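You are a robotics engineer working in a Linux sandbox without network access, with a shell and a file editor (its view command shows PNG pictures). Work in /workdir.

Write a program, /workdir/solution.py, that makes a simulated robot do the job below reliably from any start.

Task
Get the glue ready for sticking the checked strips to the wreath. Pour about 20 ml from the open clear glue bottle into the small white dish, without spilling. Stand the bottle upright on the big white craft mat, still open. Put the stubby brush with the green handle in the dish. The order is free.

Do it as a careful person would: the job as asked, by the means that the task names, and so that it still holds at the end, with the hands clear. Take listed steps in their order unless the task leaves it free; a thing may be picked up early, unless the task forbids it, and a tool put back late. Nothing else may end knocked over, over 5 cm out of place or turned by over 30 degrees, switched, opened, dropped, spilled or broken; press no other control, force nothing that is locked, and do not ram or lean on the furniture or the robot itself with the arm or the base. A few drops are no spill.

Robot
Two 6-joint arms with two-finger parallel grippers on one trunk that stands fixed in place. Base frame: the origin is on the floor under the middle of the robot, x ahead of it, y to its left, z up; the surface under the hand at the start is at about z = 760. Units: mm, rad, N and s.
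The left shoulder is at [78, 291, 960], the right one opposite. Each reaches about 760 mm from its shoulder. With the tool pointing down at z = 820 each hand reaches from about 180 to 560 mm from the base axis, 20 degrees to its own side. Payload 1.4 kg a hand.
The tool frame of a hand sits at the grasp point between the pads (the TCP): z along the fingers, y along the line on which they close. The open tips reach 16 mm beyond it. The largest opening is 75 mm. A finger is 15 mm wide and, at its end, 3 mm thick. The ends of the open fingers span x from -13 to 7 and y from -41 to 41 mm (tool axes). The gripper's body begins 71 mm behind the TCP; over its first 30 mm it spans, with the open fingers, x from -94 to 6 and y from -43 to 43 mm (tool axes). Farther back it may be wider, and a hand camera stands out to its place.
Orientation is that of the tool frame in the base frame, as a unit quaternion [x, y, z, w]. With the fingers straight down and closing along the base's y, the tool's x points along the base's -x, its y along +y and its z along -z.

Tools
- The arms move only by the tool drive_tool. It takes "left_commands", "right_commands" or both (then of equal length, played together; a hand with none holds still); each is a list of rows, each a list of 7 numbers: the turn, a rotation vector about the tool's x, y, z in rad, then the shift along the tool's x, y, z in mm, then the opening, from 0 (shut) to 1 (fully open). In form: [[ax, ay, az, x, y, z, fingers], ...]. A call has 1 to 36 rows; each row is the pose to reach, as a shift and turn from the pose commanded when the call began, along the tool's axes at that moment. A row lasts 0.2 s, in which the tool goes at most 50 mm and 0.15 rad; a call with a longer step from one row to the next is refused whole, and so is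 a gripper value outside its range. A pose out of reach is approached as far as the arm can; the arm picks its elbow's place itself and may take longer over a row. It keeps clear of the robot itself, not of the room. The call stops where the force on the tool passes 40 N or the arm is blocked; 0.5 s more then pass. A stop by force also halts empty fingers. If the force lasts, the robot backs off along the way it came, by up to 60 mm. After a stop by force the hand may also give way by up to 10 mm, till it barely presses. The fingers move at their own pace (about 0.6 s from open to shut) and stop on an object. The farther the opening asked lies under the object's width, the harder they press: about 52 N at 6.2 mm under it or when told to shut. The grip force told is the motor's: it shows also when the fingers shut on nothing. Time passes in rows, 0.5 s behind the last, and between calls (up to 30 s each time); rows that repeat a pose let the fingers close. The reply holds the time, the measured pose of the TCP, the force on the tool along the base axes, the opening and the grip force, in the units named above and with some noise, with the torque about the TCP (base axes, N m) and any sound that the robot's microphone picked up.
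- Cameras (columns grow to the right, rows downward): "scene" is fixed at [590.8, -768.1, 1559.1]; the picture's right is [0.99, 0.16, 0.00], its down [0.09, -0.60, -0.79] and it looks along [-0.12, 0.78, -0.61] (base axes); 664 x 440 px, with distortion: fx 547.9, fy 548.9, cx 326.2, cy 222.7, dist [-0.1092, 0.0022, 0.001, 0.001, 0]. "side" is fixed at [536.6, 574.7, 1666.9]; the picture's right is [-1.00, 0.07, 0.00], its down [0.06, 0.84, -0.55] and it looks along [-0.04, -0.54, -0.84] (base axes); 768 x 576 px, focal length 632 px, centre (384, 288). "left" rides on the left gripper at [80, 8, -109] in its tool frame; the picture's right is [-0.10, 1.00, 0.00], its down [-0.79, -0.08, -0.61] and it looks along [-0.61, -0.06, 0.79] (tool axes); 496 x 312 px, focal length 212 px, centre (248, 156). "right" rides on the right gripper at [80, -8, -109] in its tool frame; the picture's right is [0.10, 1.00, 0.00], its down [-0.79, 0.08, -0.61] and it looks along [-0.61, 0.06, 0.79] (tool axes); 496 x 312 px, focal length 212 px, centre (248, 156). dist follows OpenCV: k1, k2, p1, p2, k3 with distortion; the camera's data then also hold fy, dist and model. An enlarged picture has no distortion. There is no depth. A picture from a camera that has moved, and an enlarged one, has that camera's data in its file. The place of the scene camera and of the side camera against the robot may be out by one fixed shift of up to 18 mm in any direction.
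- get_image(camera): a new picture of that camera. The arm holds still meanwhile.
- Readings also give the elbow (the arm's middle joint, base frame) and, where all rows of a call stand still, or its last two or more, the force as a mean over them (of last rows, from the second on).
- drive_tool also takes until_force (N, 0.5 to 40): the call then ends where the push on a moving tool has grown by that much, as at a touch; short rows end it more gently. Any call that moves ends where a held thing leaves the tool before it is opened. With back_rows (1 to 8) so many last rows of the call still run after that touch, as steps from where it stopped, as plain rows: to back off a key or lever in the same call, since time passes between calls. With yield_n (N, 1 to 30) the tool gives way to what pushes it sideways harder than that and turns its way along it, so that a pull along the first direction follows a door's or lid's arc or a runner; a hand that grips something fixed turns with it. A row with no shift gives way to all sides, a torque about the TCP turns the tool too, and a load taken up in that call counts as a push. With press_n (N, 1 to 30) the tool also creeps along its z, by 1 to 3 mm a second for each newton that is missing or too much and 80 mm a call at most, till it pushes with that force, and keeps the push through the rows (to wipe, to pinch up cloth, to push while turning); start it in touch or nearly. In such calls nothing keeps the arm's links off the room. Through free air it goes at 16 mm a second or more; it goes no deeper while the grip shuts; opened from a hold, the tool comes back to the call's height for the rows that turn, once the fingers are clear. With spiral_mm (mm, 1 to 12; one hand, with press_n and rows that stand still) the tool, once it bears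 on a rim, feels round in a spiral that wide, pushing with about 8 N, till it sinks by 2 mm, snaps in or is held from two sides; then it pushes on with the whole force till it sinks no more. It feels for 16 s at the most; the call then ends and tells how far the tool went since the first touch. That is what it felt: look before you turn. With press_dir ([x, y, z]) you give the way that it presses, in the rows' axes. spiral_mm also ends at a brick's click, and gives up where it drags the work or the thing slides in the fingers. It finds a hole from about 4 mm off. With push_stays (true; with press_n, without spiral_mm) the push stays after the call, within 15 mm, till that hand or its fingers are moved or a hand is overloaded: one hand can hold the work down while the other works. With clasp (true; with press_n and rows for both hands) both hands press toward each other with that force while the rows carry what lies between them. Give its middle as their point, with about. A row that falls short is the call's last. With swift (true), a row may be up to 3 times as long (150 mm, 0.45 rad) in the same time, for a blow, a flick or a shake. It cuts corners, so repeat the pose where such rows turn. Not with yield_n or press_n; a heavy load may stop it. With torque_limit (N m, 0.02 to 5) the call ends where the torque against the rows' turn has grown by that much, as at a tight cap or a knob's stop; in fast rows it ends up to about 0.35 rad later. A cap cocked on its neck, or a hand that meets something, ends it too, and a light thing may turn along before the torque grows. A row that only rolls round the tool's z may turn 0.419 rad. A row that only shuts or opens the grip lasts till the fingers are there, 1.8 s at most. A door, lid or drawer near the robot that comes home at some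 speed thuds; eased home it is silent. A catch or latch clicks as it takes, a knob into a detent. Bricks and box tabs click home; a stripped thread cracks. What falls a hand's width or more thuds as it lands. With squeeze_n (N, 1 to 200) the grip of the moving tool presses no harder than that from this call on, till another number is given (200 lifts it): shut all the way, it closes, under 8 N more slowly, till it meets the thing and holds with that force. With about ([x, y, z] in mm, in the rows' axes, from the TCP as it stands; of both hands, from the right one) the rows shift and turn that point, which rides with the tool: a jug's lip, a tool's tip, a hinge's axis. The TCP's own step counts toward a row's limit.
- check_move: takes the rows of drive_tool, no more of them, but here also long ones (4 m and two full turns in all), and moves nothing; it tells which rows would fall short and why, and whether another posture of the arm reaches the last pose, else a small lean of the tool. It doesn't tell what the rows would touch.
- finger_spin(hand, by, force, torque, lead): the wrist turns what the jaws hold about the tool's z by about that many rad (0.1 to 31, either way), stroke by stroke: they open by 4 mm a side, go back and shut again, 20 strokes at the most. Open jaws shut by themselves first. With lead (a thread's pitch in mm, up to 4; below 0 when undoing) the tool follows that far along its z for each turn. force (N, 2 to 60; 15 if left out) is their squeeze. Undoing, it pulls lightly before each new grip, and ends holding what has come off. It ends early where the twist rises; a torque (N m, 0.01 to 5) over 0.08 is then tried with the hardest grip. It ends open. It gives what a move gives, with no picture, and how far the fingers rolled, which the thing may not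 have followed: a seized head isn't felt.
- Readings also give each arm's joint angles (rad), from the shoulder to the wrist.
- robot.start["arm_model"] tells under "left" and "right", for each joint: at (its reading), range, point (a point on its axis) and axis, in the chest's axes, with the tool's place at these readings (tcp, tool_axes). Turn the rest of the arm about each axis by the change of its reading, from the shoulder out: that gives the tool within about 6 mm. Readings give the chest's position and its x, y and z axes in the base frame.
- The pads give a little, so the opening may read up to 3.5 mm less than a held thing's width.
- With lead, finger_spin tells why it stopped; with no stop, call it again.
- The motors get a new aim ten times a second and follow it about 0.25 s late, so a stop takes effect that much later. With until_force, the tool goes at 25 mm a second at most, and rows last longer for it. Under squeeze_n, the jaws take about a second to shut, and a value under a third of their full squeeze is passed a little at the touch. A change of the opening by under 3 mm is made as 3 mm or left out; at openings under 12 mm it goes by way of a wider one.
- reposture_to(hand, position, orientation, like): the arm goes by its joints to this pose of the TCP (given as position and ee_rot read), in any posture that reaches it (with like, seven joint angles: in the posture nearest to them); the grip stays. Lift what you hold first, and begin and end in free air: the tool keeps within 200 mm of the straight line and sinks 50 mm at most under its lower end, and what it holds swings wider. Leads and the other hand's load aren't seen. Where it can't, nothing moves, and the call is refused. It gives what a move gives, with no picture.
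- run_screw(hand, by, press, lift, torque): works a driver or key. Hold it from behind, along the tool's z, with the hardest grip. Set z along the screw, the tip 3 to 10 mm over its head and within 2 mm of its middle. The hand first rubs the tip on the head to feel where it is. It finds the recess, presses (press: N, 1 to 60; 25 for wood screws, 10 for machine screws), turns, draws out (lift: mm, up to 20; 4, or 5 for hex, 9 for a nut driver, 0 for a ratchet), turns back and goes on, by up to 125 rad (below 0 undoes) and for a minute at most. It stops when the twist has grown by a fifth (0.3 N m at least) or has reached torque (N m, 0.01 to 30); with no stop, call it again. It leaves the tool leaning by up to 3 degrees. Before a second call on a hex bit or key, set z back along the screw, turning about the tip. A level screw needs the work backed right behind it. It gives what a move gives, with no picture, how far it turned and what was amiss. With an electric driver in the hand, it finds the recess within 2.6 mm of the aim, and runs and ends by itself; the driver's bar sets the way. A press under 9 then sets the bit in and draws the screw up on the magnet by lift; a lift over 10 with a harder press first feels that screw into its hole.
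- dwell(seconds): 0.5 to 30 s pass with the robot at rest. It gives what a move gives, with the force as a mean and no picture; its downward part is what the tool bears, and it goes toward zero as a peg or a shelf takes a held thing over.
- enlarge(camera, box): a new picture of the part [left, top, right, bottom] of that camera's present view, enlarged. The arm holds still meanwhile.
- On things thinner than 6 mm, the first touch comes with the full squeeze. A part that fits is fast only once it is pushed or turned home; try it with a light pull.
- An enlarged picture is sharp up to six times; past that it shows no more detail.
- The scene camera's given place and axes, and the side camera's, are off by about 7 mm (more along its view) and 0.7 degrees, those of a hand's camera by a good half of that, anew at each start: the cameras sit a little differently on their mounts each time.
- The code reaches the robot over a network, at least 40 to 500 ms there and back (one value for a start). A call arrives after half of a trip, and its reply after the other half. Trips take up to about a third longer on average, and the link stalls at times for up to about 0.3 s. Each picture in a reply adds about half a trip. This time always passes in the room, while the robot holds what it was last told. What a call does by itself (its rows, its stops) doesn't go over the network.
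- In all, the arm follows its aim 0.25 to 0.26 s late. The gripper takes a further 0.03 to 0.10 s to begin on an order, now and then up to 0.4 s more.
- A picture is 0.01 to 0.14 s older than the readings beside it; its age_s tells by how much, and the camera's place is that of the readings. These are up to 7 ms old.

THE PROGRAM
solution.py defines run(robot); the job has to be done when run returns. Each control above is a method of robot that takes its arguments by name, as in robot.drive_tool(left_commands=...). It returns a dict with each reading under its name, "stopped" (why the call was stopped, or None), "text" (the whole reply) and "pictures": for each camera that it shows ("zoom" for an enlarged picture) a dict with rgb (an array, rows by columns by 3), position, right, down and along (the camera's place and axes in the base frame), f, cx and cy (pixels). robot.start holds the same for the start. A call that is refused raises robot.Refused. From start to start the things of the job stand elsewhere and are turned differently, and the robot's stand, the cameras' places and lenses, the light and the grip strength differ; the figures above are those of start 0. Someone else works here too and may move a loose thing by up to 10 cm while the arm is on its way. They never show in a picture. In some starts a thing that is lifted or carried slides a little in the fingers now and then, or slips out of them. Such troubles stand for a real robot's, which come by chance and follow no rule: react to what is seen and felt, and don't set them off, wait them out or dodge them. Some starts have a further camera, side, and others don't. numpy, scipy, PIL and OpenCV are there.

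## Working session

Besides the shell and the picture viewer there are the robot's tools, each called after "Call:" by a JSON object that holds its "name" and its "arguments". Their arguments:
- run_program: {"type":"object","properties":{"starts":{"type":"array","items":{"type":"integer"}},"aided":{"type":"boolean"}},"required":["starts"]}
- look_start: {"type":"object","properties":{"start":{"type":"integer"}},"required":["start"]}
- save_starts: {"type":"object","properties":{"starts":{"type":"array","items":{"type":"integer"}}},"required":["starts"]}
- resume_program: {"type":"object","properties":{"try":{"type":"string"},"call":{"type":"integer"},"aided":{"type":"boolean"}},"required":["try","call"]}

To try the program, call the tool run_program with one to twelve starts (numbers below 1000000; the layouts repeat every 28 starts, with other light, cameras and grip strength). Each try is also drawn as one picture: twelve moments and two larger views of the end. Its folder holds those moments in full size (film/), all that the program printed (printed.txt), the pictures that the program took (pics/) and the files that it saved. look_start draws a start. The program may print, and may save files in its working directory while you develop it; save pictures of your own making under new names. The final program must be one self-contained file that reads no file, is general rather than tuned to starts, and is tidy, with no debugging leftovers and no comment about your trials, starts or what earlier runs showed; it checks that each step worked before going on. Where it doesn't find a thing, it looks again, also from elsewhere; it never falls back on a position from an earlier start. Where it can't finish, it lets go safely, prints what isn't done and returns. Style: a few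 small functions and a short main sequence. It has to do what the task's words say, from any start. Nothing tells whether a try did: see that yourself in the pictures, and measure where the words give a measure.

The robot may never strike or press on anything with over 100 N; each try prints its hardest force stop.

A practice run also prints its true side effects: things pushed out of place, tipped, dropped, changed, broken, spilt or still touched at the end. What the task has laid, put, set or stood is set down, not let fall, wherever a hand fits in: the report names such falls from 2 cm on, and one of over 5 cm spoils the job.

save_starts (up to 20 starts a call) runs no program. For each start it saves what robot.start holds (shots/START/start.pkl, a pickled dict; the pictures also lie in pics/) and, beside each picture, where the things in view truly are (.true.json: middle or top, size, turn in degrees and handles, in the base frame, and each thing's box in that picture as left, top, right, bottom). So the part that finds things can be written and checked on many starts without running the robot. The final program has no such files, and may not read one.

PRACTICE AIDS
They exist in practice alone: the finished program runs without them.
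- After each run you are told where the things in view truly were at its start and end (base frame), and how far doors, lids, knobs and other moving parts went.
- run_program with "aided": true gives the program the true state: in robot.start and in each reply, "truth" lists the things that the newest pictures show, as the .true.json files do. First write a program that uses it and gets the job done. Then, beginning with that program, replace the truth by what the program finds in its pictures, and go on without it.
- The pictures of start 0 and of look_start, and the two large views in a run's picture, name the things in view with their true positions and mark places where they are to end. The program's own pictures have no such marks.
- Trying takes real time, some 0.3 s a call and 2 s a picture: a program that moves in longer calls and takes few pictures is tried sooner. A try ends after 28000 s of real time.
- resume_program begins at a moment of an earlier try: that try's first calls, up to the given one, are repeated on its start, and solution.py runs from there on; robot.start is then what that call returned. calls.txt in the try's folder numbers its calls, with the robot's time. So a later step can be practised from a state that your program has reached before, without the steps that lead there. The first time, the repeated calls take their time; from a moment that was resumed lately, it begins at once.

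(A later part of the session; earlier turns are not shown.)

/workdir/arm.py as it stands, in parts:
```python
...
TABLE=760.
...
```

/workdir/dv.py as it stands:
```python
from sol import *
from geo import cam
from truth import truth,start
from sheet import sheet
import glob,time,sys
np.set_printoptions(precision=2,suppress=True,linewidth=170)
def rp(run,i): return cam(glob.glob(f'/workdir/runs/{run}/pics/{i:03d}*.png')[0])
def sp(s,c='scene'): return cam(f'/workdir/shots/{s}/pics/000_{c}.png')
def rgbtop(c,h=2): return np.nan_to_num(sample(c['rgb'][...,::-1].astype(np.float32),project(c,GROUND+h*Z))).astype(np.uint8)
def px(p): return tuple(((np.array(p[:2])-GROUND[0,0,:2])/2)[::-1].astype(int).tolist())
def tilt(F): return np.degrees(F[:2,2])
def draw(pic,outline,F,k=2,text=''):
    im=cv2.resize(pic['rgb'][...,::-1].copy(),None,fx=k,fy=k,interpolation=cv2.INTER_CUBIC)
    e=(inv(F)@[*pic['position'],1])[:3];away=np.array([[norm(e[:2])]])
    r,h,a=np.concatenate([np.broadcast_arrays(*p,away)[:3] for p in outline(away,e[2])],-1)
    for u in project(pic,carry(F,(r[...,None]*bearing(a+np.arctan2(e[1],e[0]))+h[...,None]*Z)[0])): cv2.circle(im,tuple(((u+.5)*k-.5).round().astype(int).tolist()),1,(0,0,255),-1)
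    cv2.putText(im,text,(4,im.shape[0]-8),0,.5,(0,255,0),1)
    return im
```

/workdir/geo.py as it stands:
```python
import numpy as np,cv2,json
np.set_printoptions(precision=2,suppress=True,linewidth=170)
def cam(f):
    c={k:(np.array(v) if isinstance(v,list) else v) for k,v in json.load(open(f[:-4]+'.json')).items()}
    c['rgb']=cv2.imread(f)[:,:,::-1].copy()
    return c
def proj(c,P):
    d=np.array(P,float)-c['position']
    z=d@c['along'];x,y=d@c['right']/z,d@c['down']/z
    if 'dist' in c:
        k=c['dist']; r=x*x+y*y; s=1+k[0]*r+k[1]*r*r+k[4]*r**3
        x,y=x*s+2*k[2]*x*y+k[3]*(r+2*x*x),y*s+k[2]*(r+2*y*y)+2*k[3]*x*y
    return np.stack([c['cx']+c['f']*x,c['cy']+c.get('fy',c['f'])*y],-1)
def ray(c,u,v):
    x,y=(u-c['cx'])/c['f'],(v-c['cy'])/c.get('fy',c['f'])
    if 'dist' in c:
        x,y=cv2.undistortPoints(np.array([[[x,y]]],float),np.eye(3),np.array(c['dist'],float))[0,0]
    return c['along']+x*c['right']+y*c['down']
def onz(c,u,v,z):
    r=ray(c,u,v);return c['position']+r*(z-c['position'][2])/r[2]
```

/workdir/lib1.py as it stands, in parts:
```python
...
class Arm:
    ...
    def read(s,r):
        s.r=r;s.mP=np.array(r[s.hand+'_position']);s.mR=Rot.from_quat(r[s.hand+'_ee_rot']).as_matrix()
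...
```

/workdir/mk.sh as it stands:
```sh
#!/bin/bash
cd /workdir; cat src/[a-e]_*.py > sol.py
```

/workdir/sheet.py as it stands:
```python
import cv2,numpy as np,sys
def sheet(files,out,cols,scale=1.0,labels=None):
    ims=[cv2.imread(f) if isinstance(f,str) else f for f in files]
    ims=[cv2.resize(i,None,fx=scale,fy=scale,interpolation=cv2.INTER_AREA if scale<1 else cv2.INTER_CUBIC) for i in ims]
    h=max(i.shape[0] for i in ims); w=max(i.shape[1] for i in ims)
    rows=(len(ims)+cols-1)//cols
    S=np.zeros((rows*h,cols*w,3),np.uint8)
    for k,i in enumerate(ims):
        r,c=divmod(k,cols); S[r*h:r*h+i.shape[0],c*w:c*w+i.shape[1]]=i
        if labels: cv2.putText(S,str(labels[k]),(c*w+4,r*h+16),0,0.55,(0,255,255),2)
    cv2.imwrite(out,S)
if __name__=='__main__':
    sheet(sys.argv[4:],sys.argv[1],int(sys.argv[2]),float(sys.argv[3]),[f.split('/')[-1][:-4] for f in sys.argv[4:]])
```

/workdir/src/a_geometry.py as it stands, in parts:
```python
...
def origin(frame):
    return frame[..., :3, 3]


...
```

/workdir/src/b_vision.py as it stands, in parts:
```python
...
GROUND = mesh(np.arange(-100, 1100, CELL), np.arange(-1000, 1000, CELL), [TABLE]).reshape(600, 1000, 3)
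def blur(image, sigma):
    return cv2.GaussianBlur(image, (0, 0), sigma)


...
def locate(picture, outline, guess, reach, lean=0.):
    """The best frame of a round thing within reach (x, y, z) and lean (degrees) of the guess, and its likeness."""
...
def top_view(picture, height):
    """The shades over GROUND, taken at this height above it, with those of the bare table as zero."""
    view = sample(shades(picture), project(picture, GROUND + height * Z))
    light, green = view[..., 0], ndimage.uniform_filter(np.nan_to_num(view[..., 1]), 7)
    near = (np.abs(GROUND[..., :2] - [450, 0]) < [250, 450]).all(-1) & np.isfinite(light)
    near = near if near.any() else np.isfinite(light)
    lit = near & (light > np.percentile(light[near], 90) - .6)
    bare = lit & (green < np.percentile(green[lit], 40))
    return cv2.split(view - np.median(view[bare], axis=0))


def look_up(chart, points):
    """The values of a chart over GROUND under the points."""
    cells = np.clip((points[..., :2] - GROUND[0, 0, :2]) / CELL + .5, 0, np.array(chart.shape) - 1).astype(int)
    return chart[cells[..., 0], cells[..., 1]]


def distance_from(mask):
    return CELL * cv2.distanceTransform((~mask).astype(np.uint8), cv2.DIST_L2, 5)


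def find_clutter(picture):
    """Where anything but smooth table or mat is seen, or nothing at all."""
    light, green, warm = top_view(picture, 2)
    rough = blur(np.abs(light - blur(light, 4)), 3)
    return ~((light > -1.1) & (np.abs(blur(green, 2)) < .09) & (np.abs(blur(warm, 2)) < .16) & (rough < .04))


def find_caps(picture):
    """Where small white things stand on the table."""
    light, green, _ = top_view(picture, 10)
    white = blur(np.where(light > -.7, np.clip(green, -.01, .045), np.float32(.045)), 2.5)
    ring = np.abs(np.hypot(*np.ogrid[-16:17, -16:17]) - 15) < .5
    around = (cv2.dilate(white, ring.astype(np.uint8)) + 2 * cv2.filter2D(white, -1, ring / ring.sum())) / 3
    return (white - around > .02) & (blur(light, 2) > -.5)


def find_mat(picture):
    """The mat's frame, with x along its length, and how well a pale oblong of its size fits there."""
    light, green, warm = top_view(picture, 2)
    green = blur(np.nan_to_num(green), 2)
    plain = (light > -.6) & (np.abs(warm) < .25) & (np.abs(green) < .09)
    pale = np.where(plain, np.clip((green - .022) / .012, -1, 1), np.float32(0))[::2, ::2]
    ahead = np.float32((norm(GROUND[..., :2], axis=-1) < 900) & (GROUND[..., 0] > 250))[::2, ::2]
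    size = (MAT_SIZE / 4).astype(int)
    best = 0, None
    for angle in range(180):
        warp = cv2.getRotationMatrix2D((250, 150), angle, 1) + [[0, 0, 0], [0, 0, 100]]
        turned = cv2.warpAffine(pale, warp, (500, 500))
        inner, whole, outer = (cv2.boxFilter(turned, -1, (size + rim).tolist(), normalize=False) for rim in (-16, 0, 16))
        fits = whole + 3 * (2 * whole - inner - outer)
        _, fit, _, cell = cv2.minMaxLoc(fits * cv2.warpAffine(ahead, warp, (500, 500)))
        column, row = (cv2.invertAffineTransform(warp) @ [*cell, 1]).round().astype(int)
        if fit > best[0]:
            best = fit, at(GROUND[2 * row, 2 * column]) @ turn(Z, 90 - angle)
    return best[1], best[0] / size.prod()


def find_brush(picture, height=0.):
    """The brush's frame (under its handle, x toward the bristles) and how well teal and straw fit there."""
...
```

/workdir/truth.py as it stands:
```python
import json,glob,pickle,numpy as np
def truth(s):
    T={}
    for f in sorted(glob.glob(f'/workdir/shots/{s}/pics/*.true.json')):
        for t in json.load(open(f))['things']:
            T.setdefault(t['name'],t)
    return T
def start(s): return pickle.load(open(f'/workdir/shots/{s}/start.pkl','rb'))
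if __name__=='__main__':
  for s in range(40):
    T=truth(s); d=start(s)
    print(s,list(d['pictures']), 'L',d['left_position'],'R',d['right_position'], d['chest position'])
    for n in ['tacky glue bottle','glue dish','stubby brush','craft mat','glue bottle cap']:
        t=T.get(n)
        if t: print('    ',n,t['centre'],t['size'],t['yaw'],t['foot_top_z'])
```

View /workdir/v/a.png

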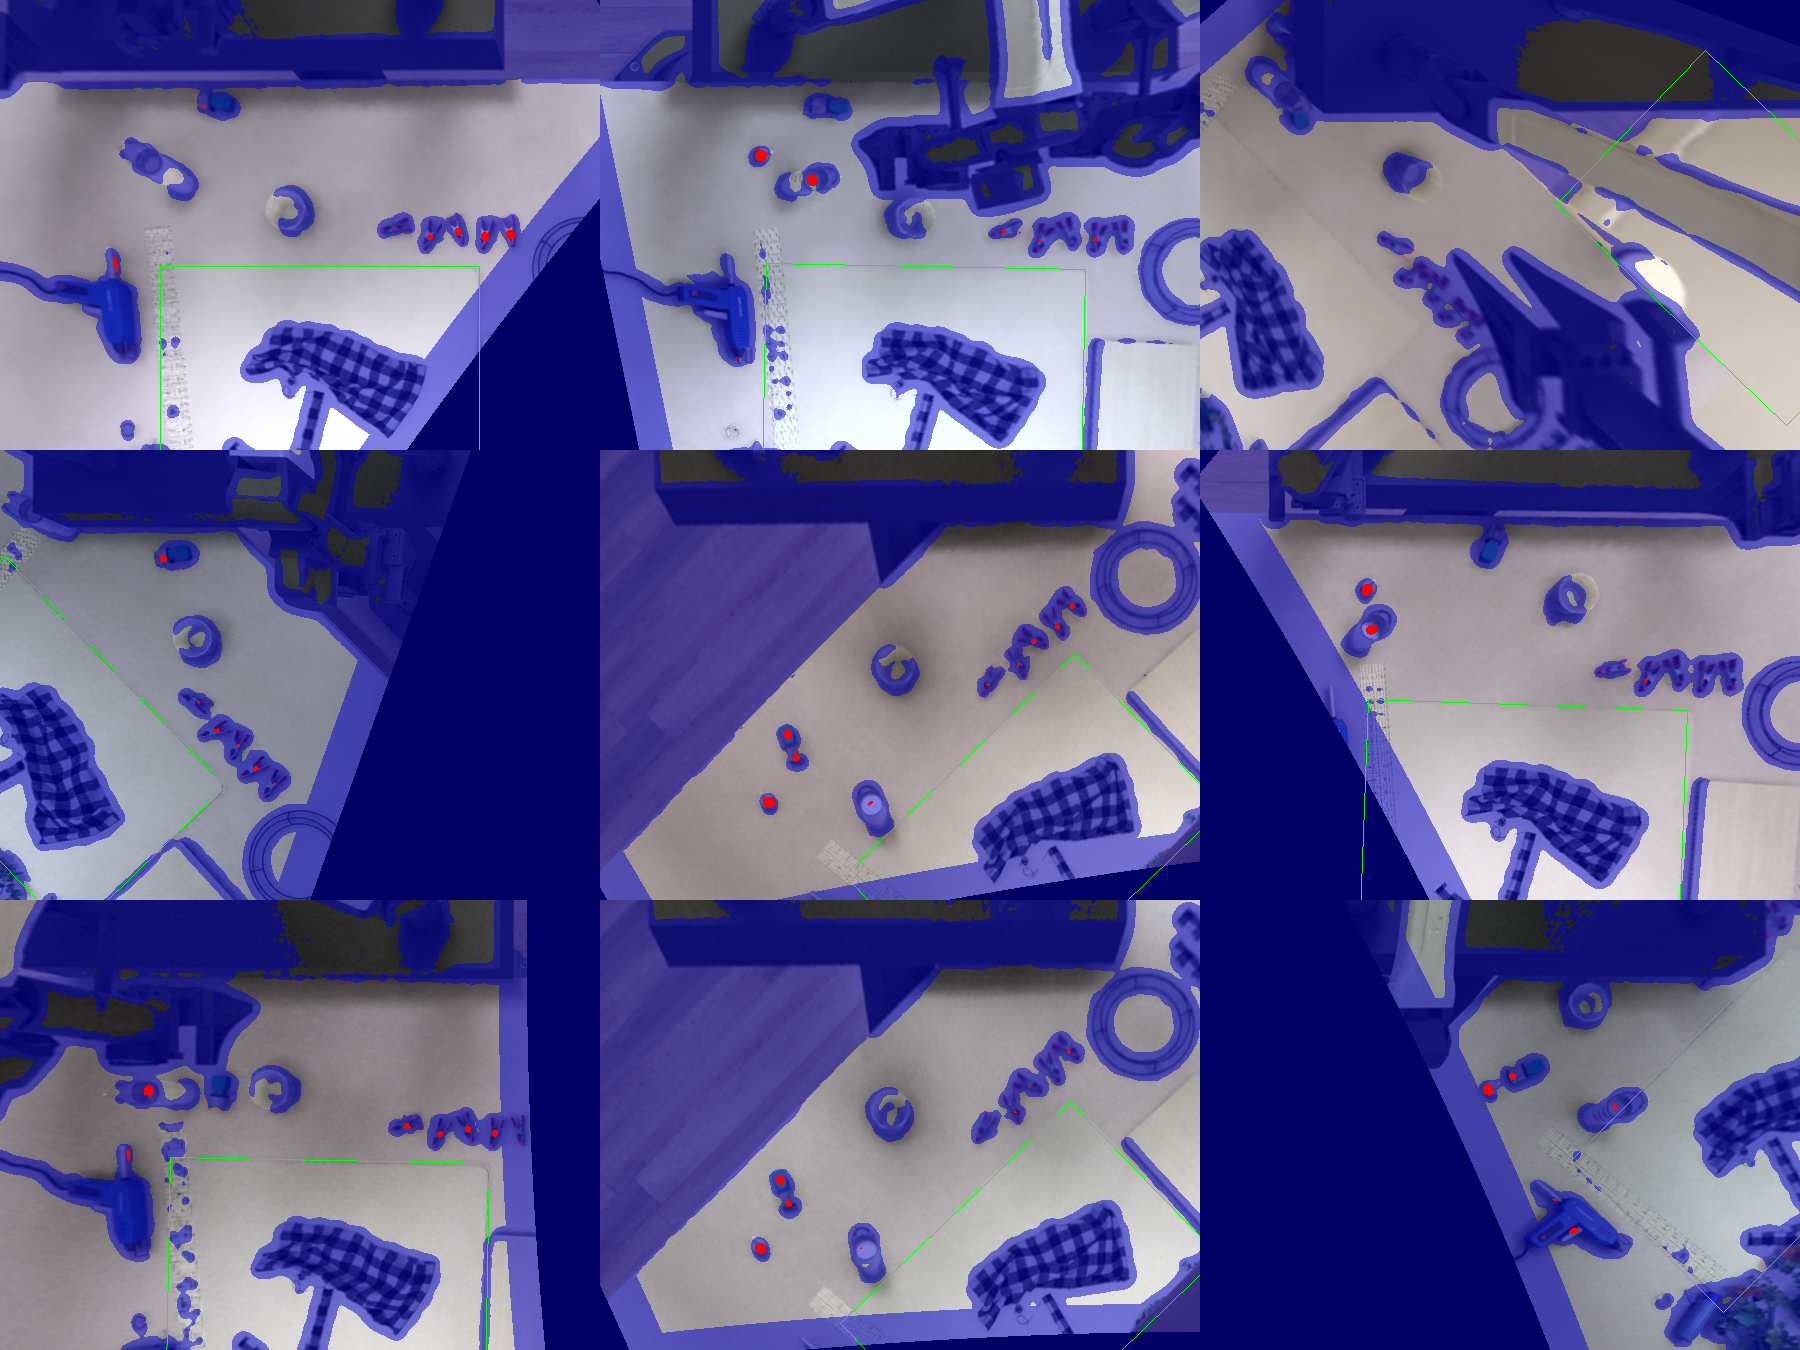

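```bash
cd /workdir && python3 - <<'E'
s=open('/workdir/src/b_vision.py').read()
def rep(a,b):
    global s
    assert a in s,a
    s=s.replace(a,b)
rep("""    return cv2.split(view - np.median(view[bare], axis=0))
""","""    return cv2.split(np.nan_to_num(view - np.median(view[bare], axis=0), nan=-2))
""")
rep('''"""The shades over GROUND, taken at this height above it, with those of the bare table as zero."""''','''"""The shades over GROUND at this height above it: zero for bare table, and -2 out of sight."""''')
rep("""    rough = blur(np.abs(light - blur(light, 4)), 3)
    return ~((light > -1.1) & (np.abs(blur(green, 2)) < .09) & (np.abs(blur(warm, 2)) < .16) & (rough < .04))
""","""    rough = blur(np.abs(light - blur(light, 3)), 3)
    plain = (light > -1) & (np.abs(blur(green, 2)) < .09) & (np.abs(blur(warm, 2)) < .16)
    return ~plain | (rough > .012 + 2 * np.median(rough[plain]))
""")
rep("""    light, green, _ = top_view(picture, 10)""","""    light, green, warm = top_view(picture, 10)""")
rep("""    return (white - around > .02) & (blur(light, 2) > -.5)""","""    return (white - around > .02) & (blur(light, 2) > -.5) & (blur(np.abs(warm), 2) < .12)""")
rep("green = blur(np.nan_to_num(green), 2)","green = blur(green, 2)")
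rep("GROUND[..., 0] > 250","GROUND[..., 0] > 400")
rep("range(180)","range(0, 180, 2)")
open('/workdir/src/b_vision.py','w').write(s)
E
./mk.sh; cat > u2.py <<'E'
from dv import *
for camn in sys.argv[1:]:
 for s in range(40):
    c=sp(s,camn);T=truth(s);out=f'{camn} {s:2d}';t=time.time()
    for n,o in(('tacky glue bottle',bottle_outline),('glue dish',dish_outline)):
        F,sc=locate(c,o,at([450,0,TABLE]),(360,560,0));out+=f" {sc:.2f} {(origin(F)[:2]-T[n]['centre'][:2]).round().astype(int)}".ljust(18)
    b,sc=find_brush(c);U=T['stubby brush']
    out+=f" br {sc:.2f} {norm((b@[17.8,0,0,1])[:2]-U['centre'][:2]):3.0f}" if sc else ' no brush   '
    cp=T.get('glue bottle cap');caps=find_caps(c)
    if cp: out+=f" cap {look_up(distance_from(caps),np.array(cp['centre'])):4.0f} {look_up(distance_from(find_clutter(c)),np.array(cp['centre'])):3.0f}"
    m,sc=find_mat(c);M=T['craft mat'];out+=f" mat {sc:.2f} {(origin(m)[:2]-M['centre'][:2]).round()} {(np.degrees(np.arctan2(m[1,0],m[0,0]))-M['yaw']+90)%180-90:.0f} {M['centre'][:2]}"
    print(out,round(time.time()-t,1),flush=True)
E
(python3 u2.py scene > /tmp/o1 &  python3 u2.py side > /tmp/o2; wait); cat /tmp/o1; awk '{print}' /tmp/o2 | cut -c1-95
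```

```text
scene  0 0.84 [17 11]      1.09 [19 10]      br 0.99  23 cap   10   0 mat 1.27 [25.  4.] -2 [783.0, 52.0] 4.3
scene  1 0.77 [ -6 -20]    1.10 [ -8 -23]    br 0.84  21 cap    9   0 mat 1.43 [ -3. -24.] 0 [783.0, 52.0] 4.3
scene  2 0.75 [20  1]      1.02 [21  0]      br 0.90  20 cap   12   0 mat 1.11 [23. -4.] -2 [733.0, 52.0] 4.1
scene  3 0.90 [7 2]        1.09 [12 -2]      br 0.94  11 mat 1.06 [20. -5.] -1 [764.0, 273.0] 4.3
scene  4 0.68 [  8 -19]    1.13 [  7 -17]    br 0.89  23 cap  230   2 mat 0.94 [ 15. -12.] 0 [733.0, 52.0] 4.3
scene  5 0.75 [ 5 -7]      1.03 [  9 -14]    br 0.99   8 cap    0   0 mat 0.82 [ 11. -38.] -2 [733.0, 102.0] 4.4
scene  6 0.62 [13 -1]      1.12 [15  1]      br 0.90  13 cap    6   0 mat 1.57 [17. -4.] 0 [783.0, 52.0] 4.5
scene  7 0.57 [-5 20]      1.18 [-3 17]      br 0.82  17 cap   16  10 mat 0.82 [-1.  6.] -2 [733.0, 2.0] 4.3
scene  8 0.80 [-12   3]    1.12 [-11  -2]    br 0.94  14 cap    2   0 mat 1.19 [ -7. -18.] -2 [683.0, 2.0] 4.3
scene  9 0.79 [ 2 -2]      1.31 [ 8 -6]      br 0.99   4 cap    0   0 mat 1.10 [2. 4.] 1 [446.0, 520.0] 4.4
scene 10 0.86 [ 4 -2]      1.30 [ 6 -3]      br 0.85   4 cap    0   0 mat 1.05 [13. -6.] 0 [683.0, 2.0] 4.4
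scene 11 0.70 [15 33]      1.18 [13 24]      br 0.95  29 cap   26   0 mat 1.02 [15. 34.] 0 [733.0, 2.0] 4.4
scene 12 0.78 [-5 -2]      0.98 [-3 -8]      br 0.96   5 cap    0   0 mat 0.85 [  1. -16.] 0 [783.0, 52.0] 4.4
scene 13 0.87 [-20  12]    1.04 [-14  17]    br 0.85  30 cap   13   0 mat 0.98 [-9. -4.] -2 [733.0, 52.0] 4.0
scene 14 0.67 [-6 -1]      0.95 [-4 -4]      br 0.83   9 cap    0   0 mat 1.48 [ -3. -10.] -2 [783.0, 102.0] 4.2
scene 15 0.68 [ 13 -23]    1.12 [ 14 -22]    br 0.83  28 cap   38   7 mat 1.03 [ 21. -24.] 0 [783.0, 52.0] 4.3
scene 16 0.89 [17 -8]      1.21 [ 15 -10]    br 0.90  19 cap    8   0 mat 1.02 [ 19. -20.] -2 [733.0, 52.0] 4.3
scene 17 0.57 [  1 -11]    1.17 [  1 -11]    br 0.88  15 cap    2   0 mat 1.23 [  7. -10.] 0 [733.0, 102.0] 4.7
scene 18 0.67 [-3 -4]      0.89 [-10  -8]    br 0.05   4 cap  215   0 mat 1.06 [-115. 1009.] 1 [591.0, -517.0] 4.4
scene 19 0.58 [ 15 -11]    1.02 [ 20 -18]    br 0.84  19 mat 1.52 [ 28. -21.] -1 [764.0, 273.0] 3.8
scene 20 0.72 [0 9]        1.17 [0 8]        br 0.94   8 cap   74   0 mat 1.49 [3. 4.] 0 [733.0, 52.0] 4.4
scene 21 0.60 [-8 -8]      1.21 [-4 -9]      br 0.94  12 mat 0.78 [ -3. -15.] -1 [591.0, -517.0] 4.0
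scene 22 0.73 [-9 -9]      1.12 [ -9 -13]    br 0.94  11 mat 1.13 [  0. -13.] -1 [764.0, 273.0] 4.2
scene 23 0.85 [ -2 -24]    1.14 [ -1 -34]    br 0.89  28 cap   12   2 mat 1.30 [ -1. -30.] 0 [733.0, 2.0] 4.3
scene 24 0.85 [-3 -8]      1.21 [-3 -8]      br 1.01   9 cap    2   0 mat 1.01 [ 6. -8.] -1 [446.0, 520.0] 4.5
scene 25 0.76 [ 6 -3]      1.12 [ 6 -2]      br 1.02   5 cap    0   0 mat 1.40 [11.  2.] 0 [733.0, 102.0] 4.6
scene 26 0.82 [18  0]      1.25 [19 -2]      br 0.94  21 cap    8   0 mat 1.07 [ 21. -10.] 0 [683.0, 102.0] 4.5
scene 27 0.72 [ 1 10]      1.14 [1 8]        br 0.89   5 cap  217   0 mat 1.29 [ 3. 12.] -1 [517.0, 520.0] 4.5
scene 28 0.66 [-16  14]    0.95 [-21  21]    br 0.97  31 cap    6   0 mat 1.02 [-11.  20.] 0 [783.0, 52.0] 4.2
scene 29 0.65 [-23  -5]    1.10 [-26 -10]    br 0.79  25 cap   15  10 mat 1.13 [-19. -16.] 0 [783.0, 52.0] 4.3
scene 30 0.66 [12  3]      1.12 [13  4]      no brush    cap    6   0 mat 1.34 [15.  4.] 0 [733.0, 52.0] 4.3
scene 31 0.84 [  1 -12]    1.15 [  2 -14]    br 0.96  13 mat 0.72 [ 16. -13.] -1 [764.0, 273.0] 4.2
scene 32 0.84 [0 1]        1.14 [-2  1]      br 0.98   2 cap    0   0 mat 1.33 [ 3. -4.] 0 [733.0, 52.0] 4.3
scene 33 0.45 [-273  668]  1.20 [-15  21]    br 0.72  23 cap  527   0 mat 1.29 [-17.  38.] 0 [733.0, 102.0] 4.6
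scene 34 0.54 [-11 -12]    1.12 [-10  -7]    br 1.01  25 cap    7   0 mat 1.55 [-7. -8.] -2 [783.0, 52.0] 4.3
scene 35 0.53 [ 6 -4]      1.21 [ 6 -3]      br 0.91  11 cap    2   0 mat 1.39 [11. -2.] 0 [733.0, 2.0] 4.3
scene 36 0.87 [11  2]      1.18 [14  1]      br 0.93  12 cap    2   0 mat 0.97 [ 21. -14.] -2 [683.0, 2.0] 4.5
scene 37 0.86 [19 -2]      1.34 [25 -2]      br 0.99  21 cap    8   0 mat 1.21 [30. -4.] -1 [446.0, 520.0] 4.4
scene 38 0.73 [14 -2]      1.26 [16 -2]      br 0.95  15 cap    8   0 mat 1.07 [21. -2.] 0 [683.0, 2.0] 4.1
scene 39 0.83 [  6 -16]    1.11 [  7 -22]    br 0.91  16 cap    4   0 mat 1.20 [ 11. -42.] -2 [733.0, 2.0] 4.4
side  0 0.87 [9 8]        1.32 [9 6]        br 0.94  11 cap    6   0 mat 1.25 [13.  4.] 0 [783.
side  1 0.71 [-1 -3]      1.25 [0 0]        br 1.02   6 cap    0   0 mat 1.25 [5. 0.] 0 [783.0,
side  2 0.92 [ 5 -1]      1.26 [ 4 -2]      br 0.93   3 cap    0   0 mat 0.71 [11. -8.] 0 [733.
side  3 0.95 [-1 11]      1.22 [-1  8]      br 0.97  10 mat 1.58 [ 0. 11.] -1 [764.0, 273.0] 4.
side  4 0.84 [11 -1]      1.06 [11 -1]      br 0.97  10 cap    0   0 mat 1.20 [15. -4.] -2 [733
side  5 0.72 [-1 -5]      1.23 [-1 -1]      br 0.95   6 cap    0   0 mat 0.94 [ 3. -2.] 0 [733.
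side  6 0.97 [-2  2]      1.22 [-2  1]      br 0.92   4 cap    0   0 mat 0.99 [1. 0.] 0 [783.0,
side  7 0.84 [  4 -10]    1.29 [  7 -12]    br 1.01  12 cap    0   0 mat 0.74 [ 11. -26.] -2 [7
side  8 0.64 [ 9 20]      1.24 [ 6 17]      br 0.97  21 cap   15   0 mat 1.22 [13. 14.] 0 [683.
side  9 0.89 [-12   8]    1.35 [-15   9]    br 1.02  15 cap    3   0 mat 0.75 [2. 8.] -1 [446.0
side 10 0.70 [11 -8]      1.28 [10 -7]      br 1.02  13 cap    6   0 mat 1.53 [ 17. -10.] 0 [68
side 11 0.89 [ 0 -6]      1.27 [ 0 -9]      br 0.95   6 cap    0   0 mat 0.73 [  7. -22.] -2 [7
side 12 0.82 [0 0]        1.12 [ 2 -5]      br 0.93   3 cap    0   0 mat 1.18 [  5. -20.] -2 [7
side 13 0.83 [-3 -2]      1.27 [-2 -4]      br 0.94   5 cap    0   0 mat 0.80 [ 3. -4.] 0 [733.
side 14 0.95 [-11   1]    1.15 [-10  -1]    br 0.93  12 cap  160  13 mat 1.53 [-7. -6.] 0 [783.
side 15 0.95 [ 0 -7]      1.21 [  1 -10]    br 0.93   8 cap    0   0 mat 0.71 [  5. -28.] -2 [7
side 16 0.87 [10  5]      1.28 [8 3]        br 0.95   7 cap    4   0 mat 1.00 [15.  8.] 0 [733.
side 17 0.81 [  6 -16]    1.24 [  9 -19]    br 0.93  15 cap    4   0 mat 0.99 [ 11. -30.] -2 [7
side 18 0.56 [-6 -2]      1.11 [-1  0]      br 0.71   7 cap  215   0 mat 0.97 [-3. -7.] -1 [591
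side 19 0.85 [ 9 -3]      1.26 [12 -4]      br 0.94  10 mat 0.91 [24. -5.] -1 [764.0, 273.0] 3.
side 20 0.94 [24 -4]      1.31 [25 -8]      br 1.02  23 cap   16   0 mat 1.09 [ 23. -16.] -2 [7
side 21 0.45 [140 735]    1.29 [3 0]        br 0.93   6 mat 1.18 [ 1. -7.] -1 [591.0, -517.0] 4
side 22 0.84 [-4 -6]      1.12 [-5 -8]      br 0.95   6 mat 1.46 [ 4. -9.] -1 [764.0, 273.0] 4.
side 23 0.85 [0 4]        1.30 [-1  4]      br 0.99   2 cap    0   0 mat 1.48 [3. 2.] 0 [733.0,
side 24 0.89 [  7 -11]    1.41 [  8 -12]    br 1.01  12 cap    3   0 mat 0.64 [ 22. -16.] -1 [4
side 25 0.64 [ 1 28]      1.28 [ 0 24]      br 0.94  23 cap   24   0 mat 1.47 [ 3. 22.] 0 [733.
side 26 0.75 [17 14]      1.39 [17 13]      br 0.66  22 cap   13   0 mat 1.12 [21. 14.] 0 [683.
side 27 0.90 [0 3]        1.27 [0 2]        br 0.98   1 cap    0   0 mat 1.36 [7. 4.] -1 [517.0
side 28 0.69 [ 3 -9]      1.20 [ 3 -8]      br 0.91  12 cap  222   2 mat 0.88 [  9. -16.] 0 [78
side 29 0.77 [-9 -8]      1.18 [-8 -9]      br 1.01  16 cap    3   0 mat 0.90 [-3. -8.] 0 [783.
side 30 0.89 [3 3]        1.22 [1 4]        br 0.97   5 cap    0   0 mat 0.95 [7. 0.] -2 [733.0
side 31 0.86 [ -7 -11]    1.20 [ -4 -12]    br 0.97   8 mat 1.12 [  4. -13.] -1 [764.0, 273.0] 
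side 32 0.79 [23  7]      1.34 [25  5]      br 1.00  25 cap   14   0 mat 0.96 [31.  0.] 0 [733.
side 33 0.82 [ 11 -18]    1.10 [ 13 -25]    br 0.96  20 cap    8   0 mat 1.39 [ 11. -18.] 0 [73
side 34 0.79 [ -7 -20]    1.15 [ -9 -24]    br 0.95  20 cap    6   0 mat 1.48 [ -7. -24.] 0 [78
side 35 0.90 [-6 -3]      1.07 [-8 -1]      br 1.01   7 cap    0   0 mat 1.42 [-1. -2.] 0 [733.
side 36 0.82 [10 -6]      1.16 [10 -8]      br 0.96  10 cap    2   0 mat 1.29 [ 17. -14.] -2 [6
side 37 0.82 [-11  11]    1.17 [-11  10]    br 0.98  16 cap    3   0 mat 1.43 [-6. 12.] -1 [446
side 38 0.85 [ 8 -6]      1.29 [ 9 -7]      br 0.93   8 cap    0   0 mat 0.88 [ 17. -26.] -2 [6
side 39 0.67 [19  1]      1.28 [18  2]      br 0.98  17 cap   10   0 mat 1.21 [23.  2.] 0 [733.
```

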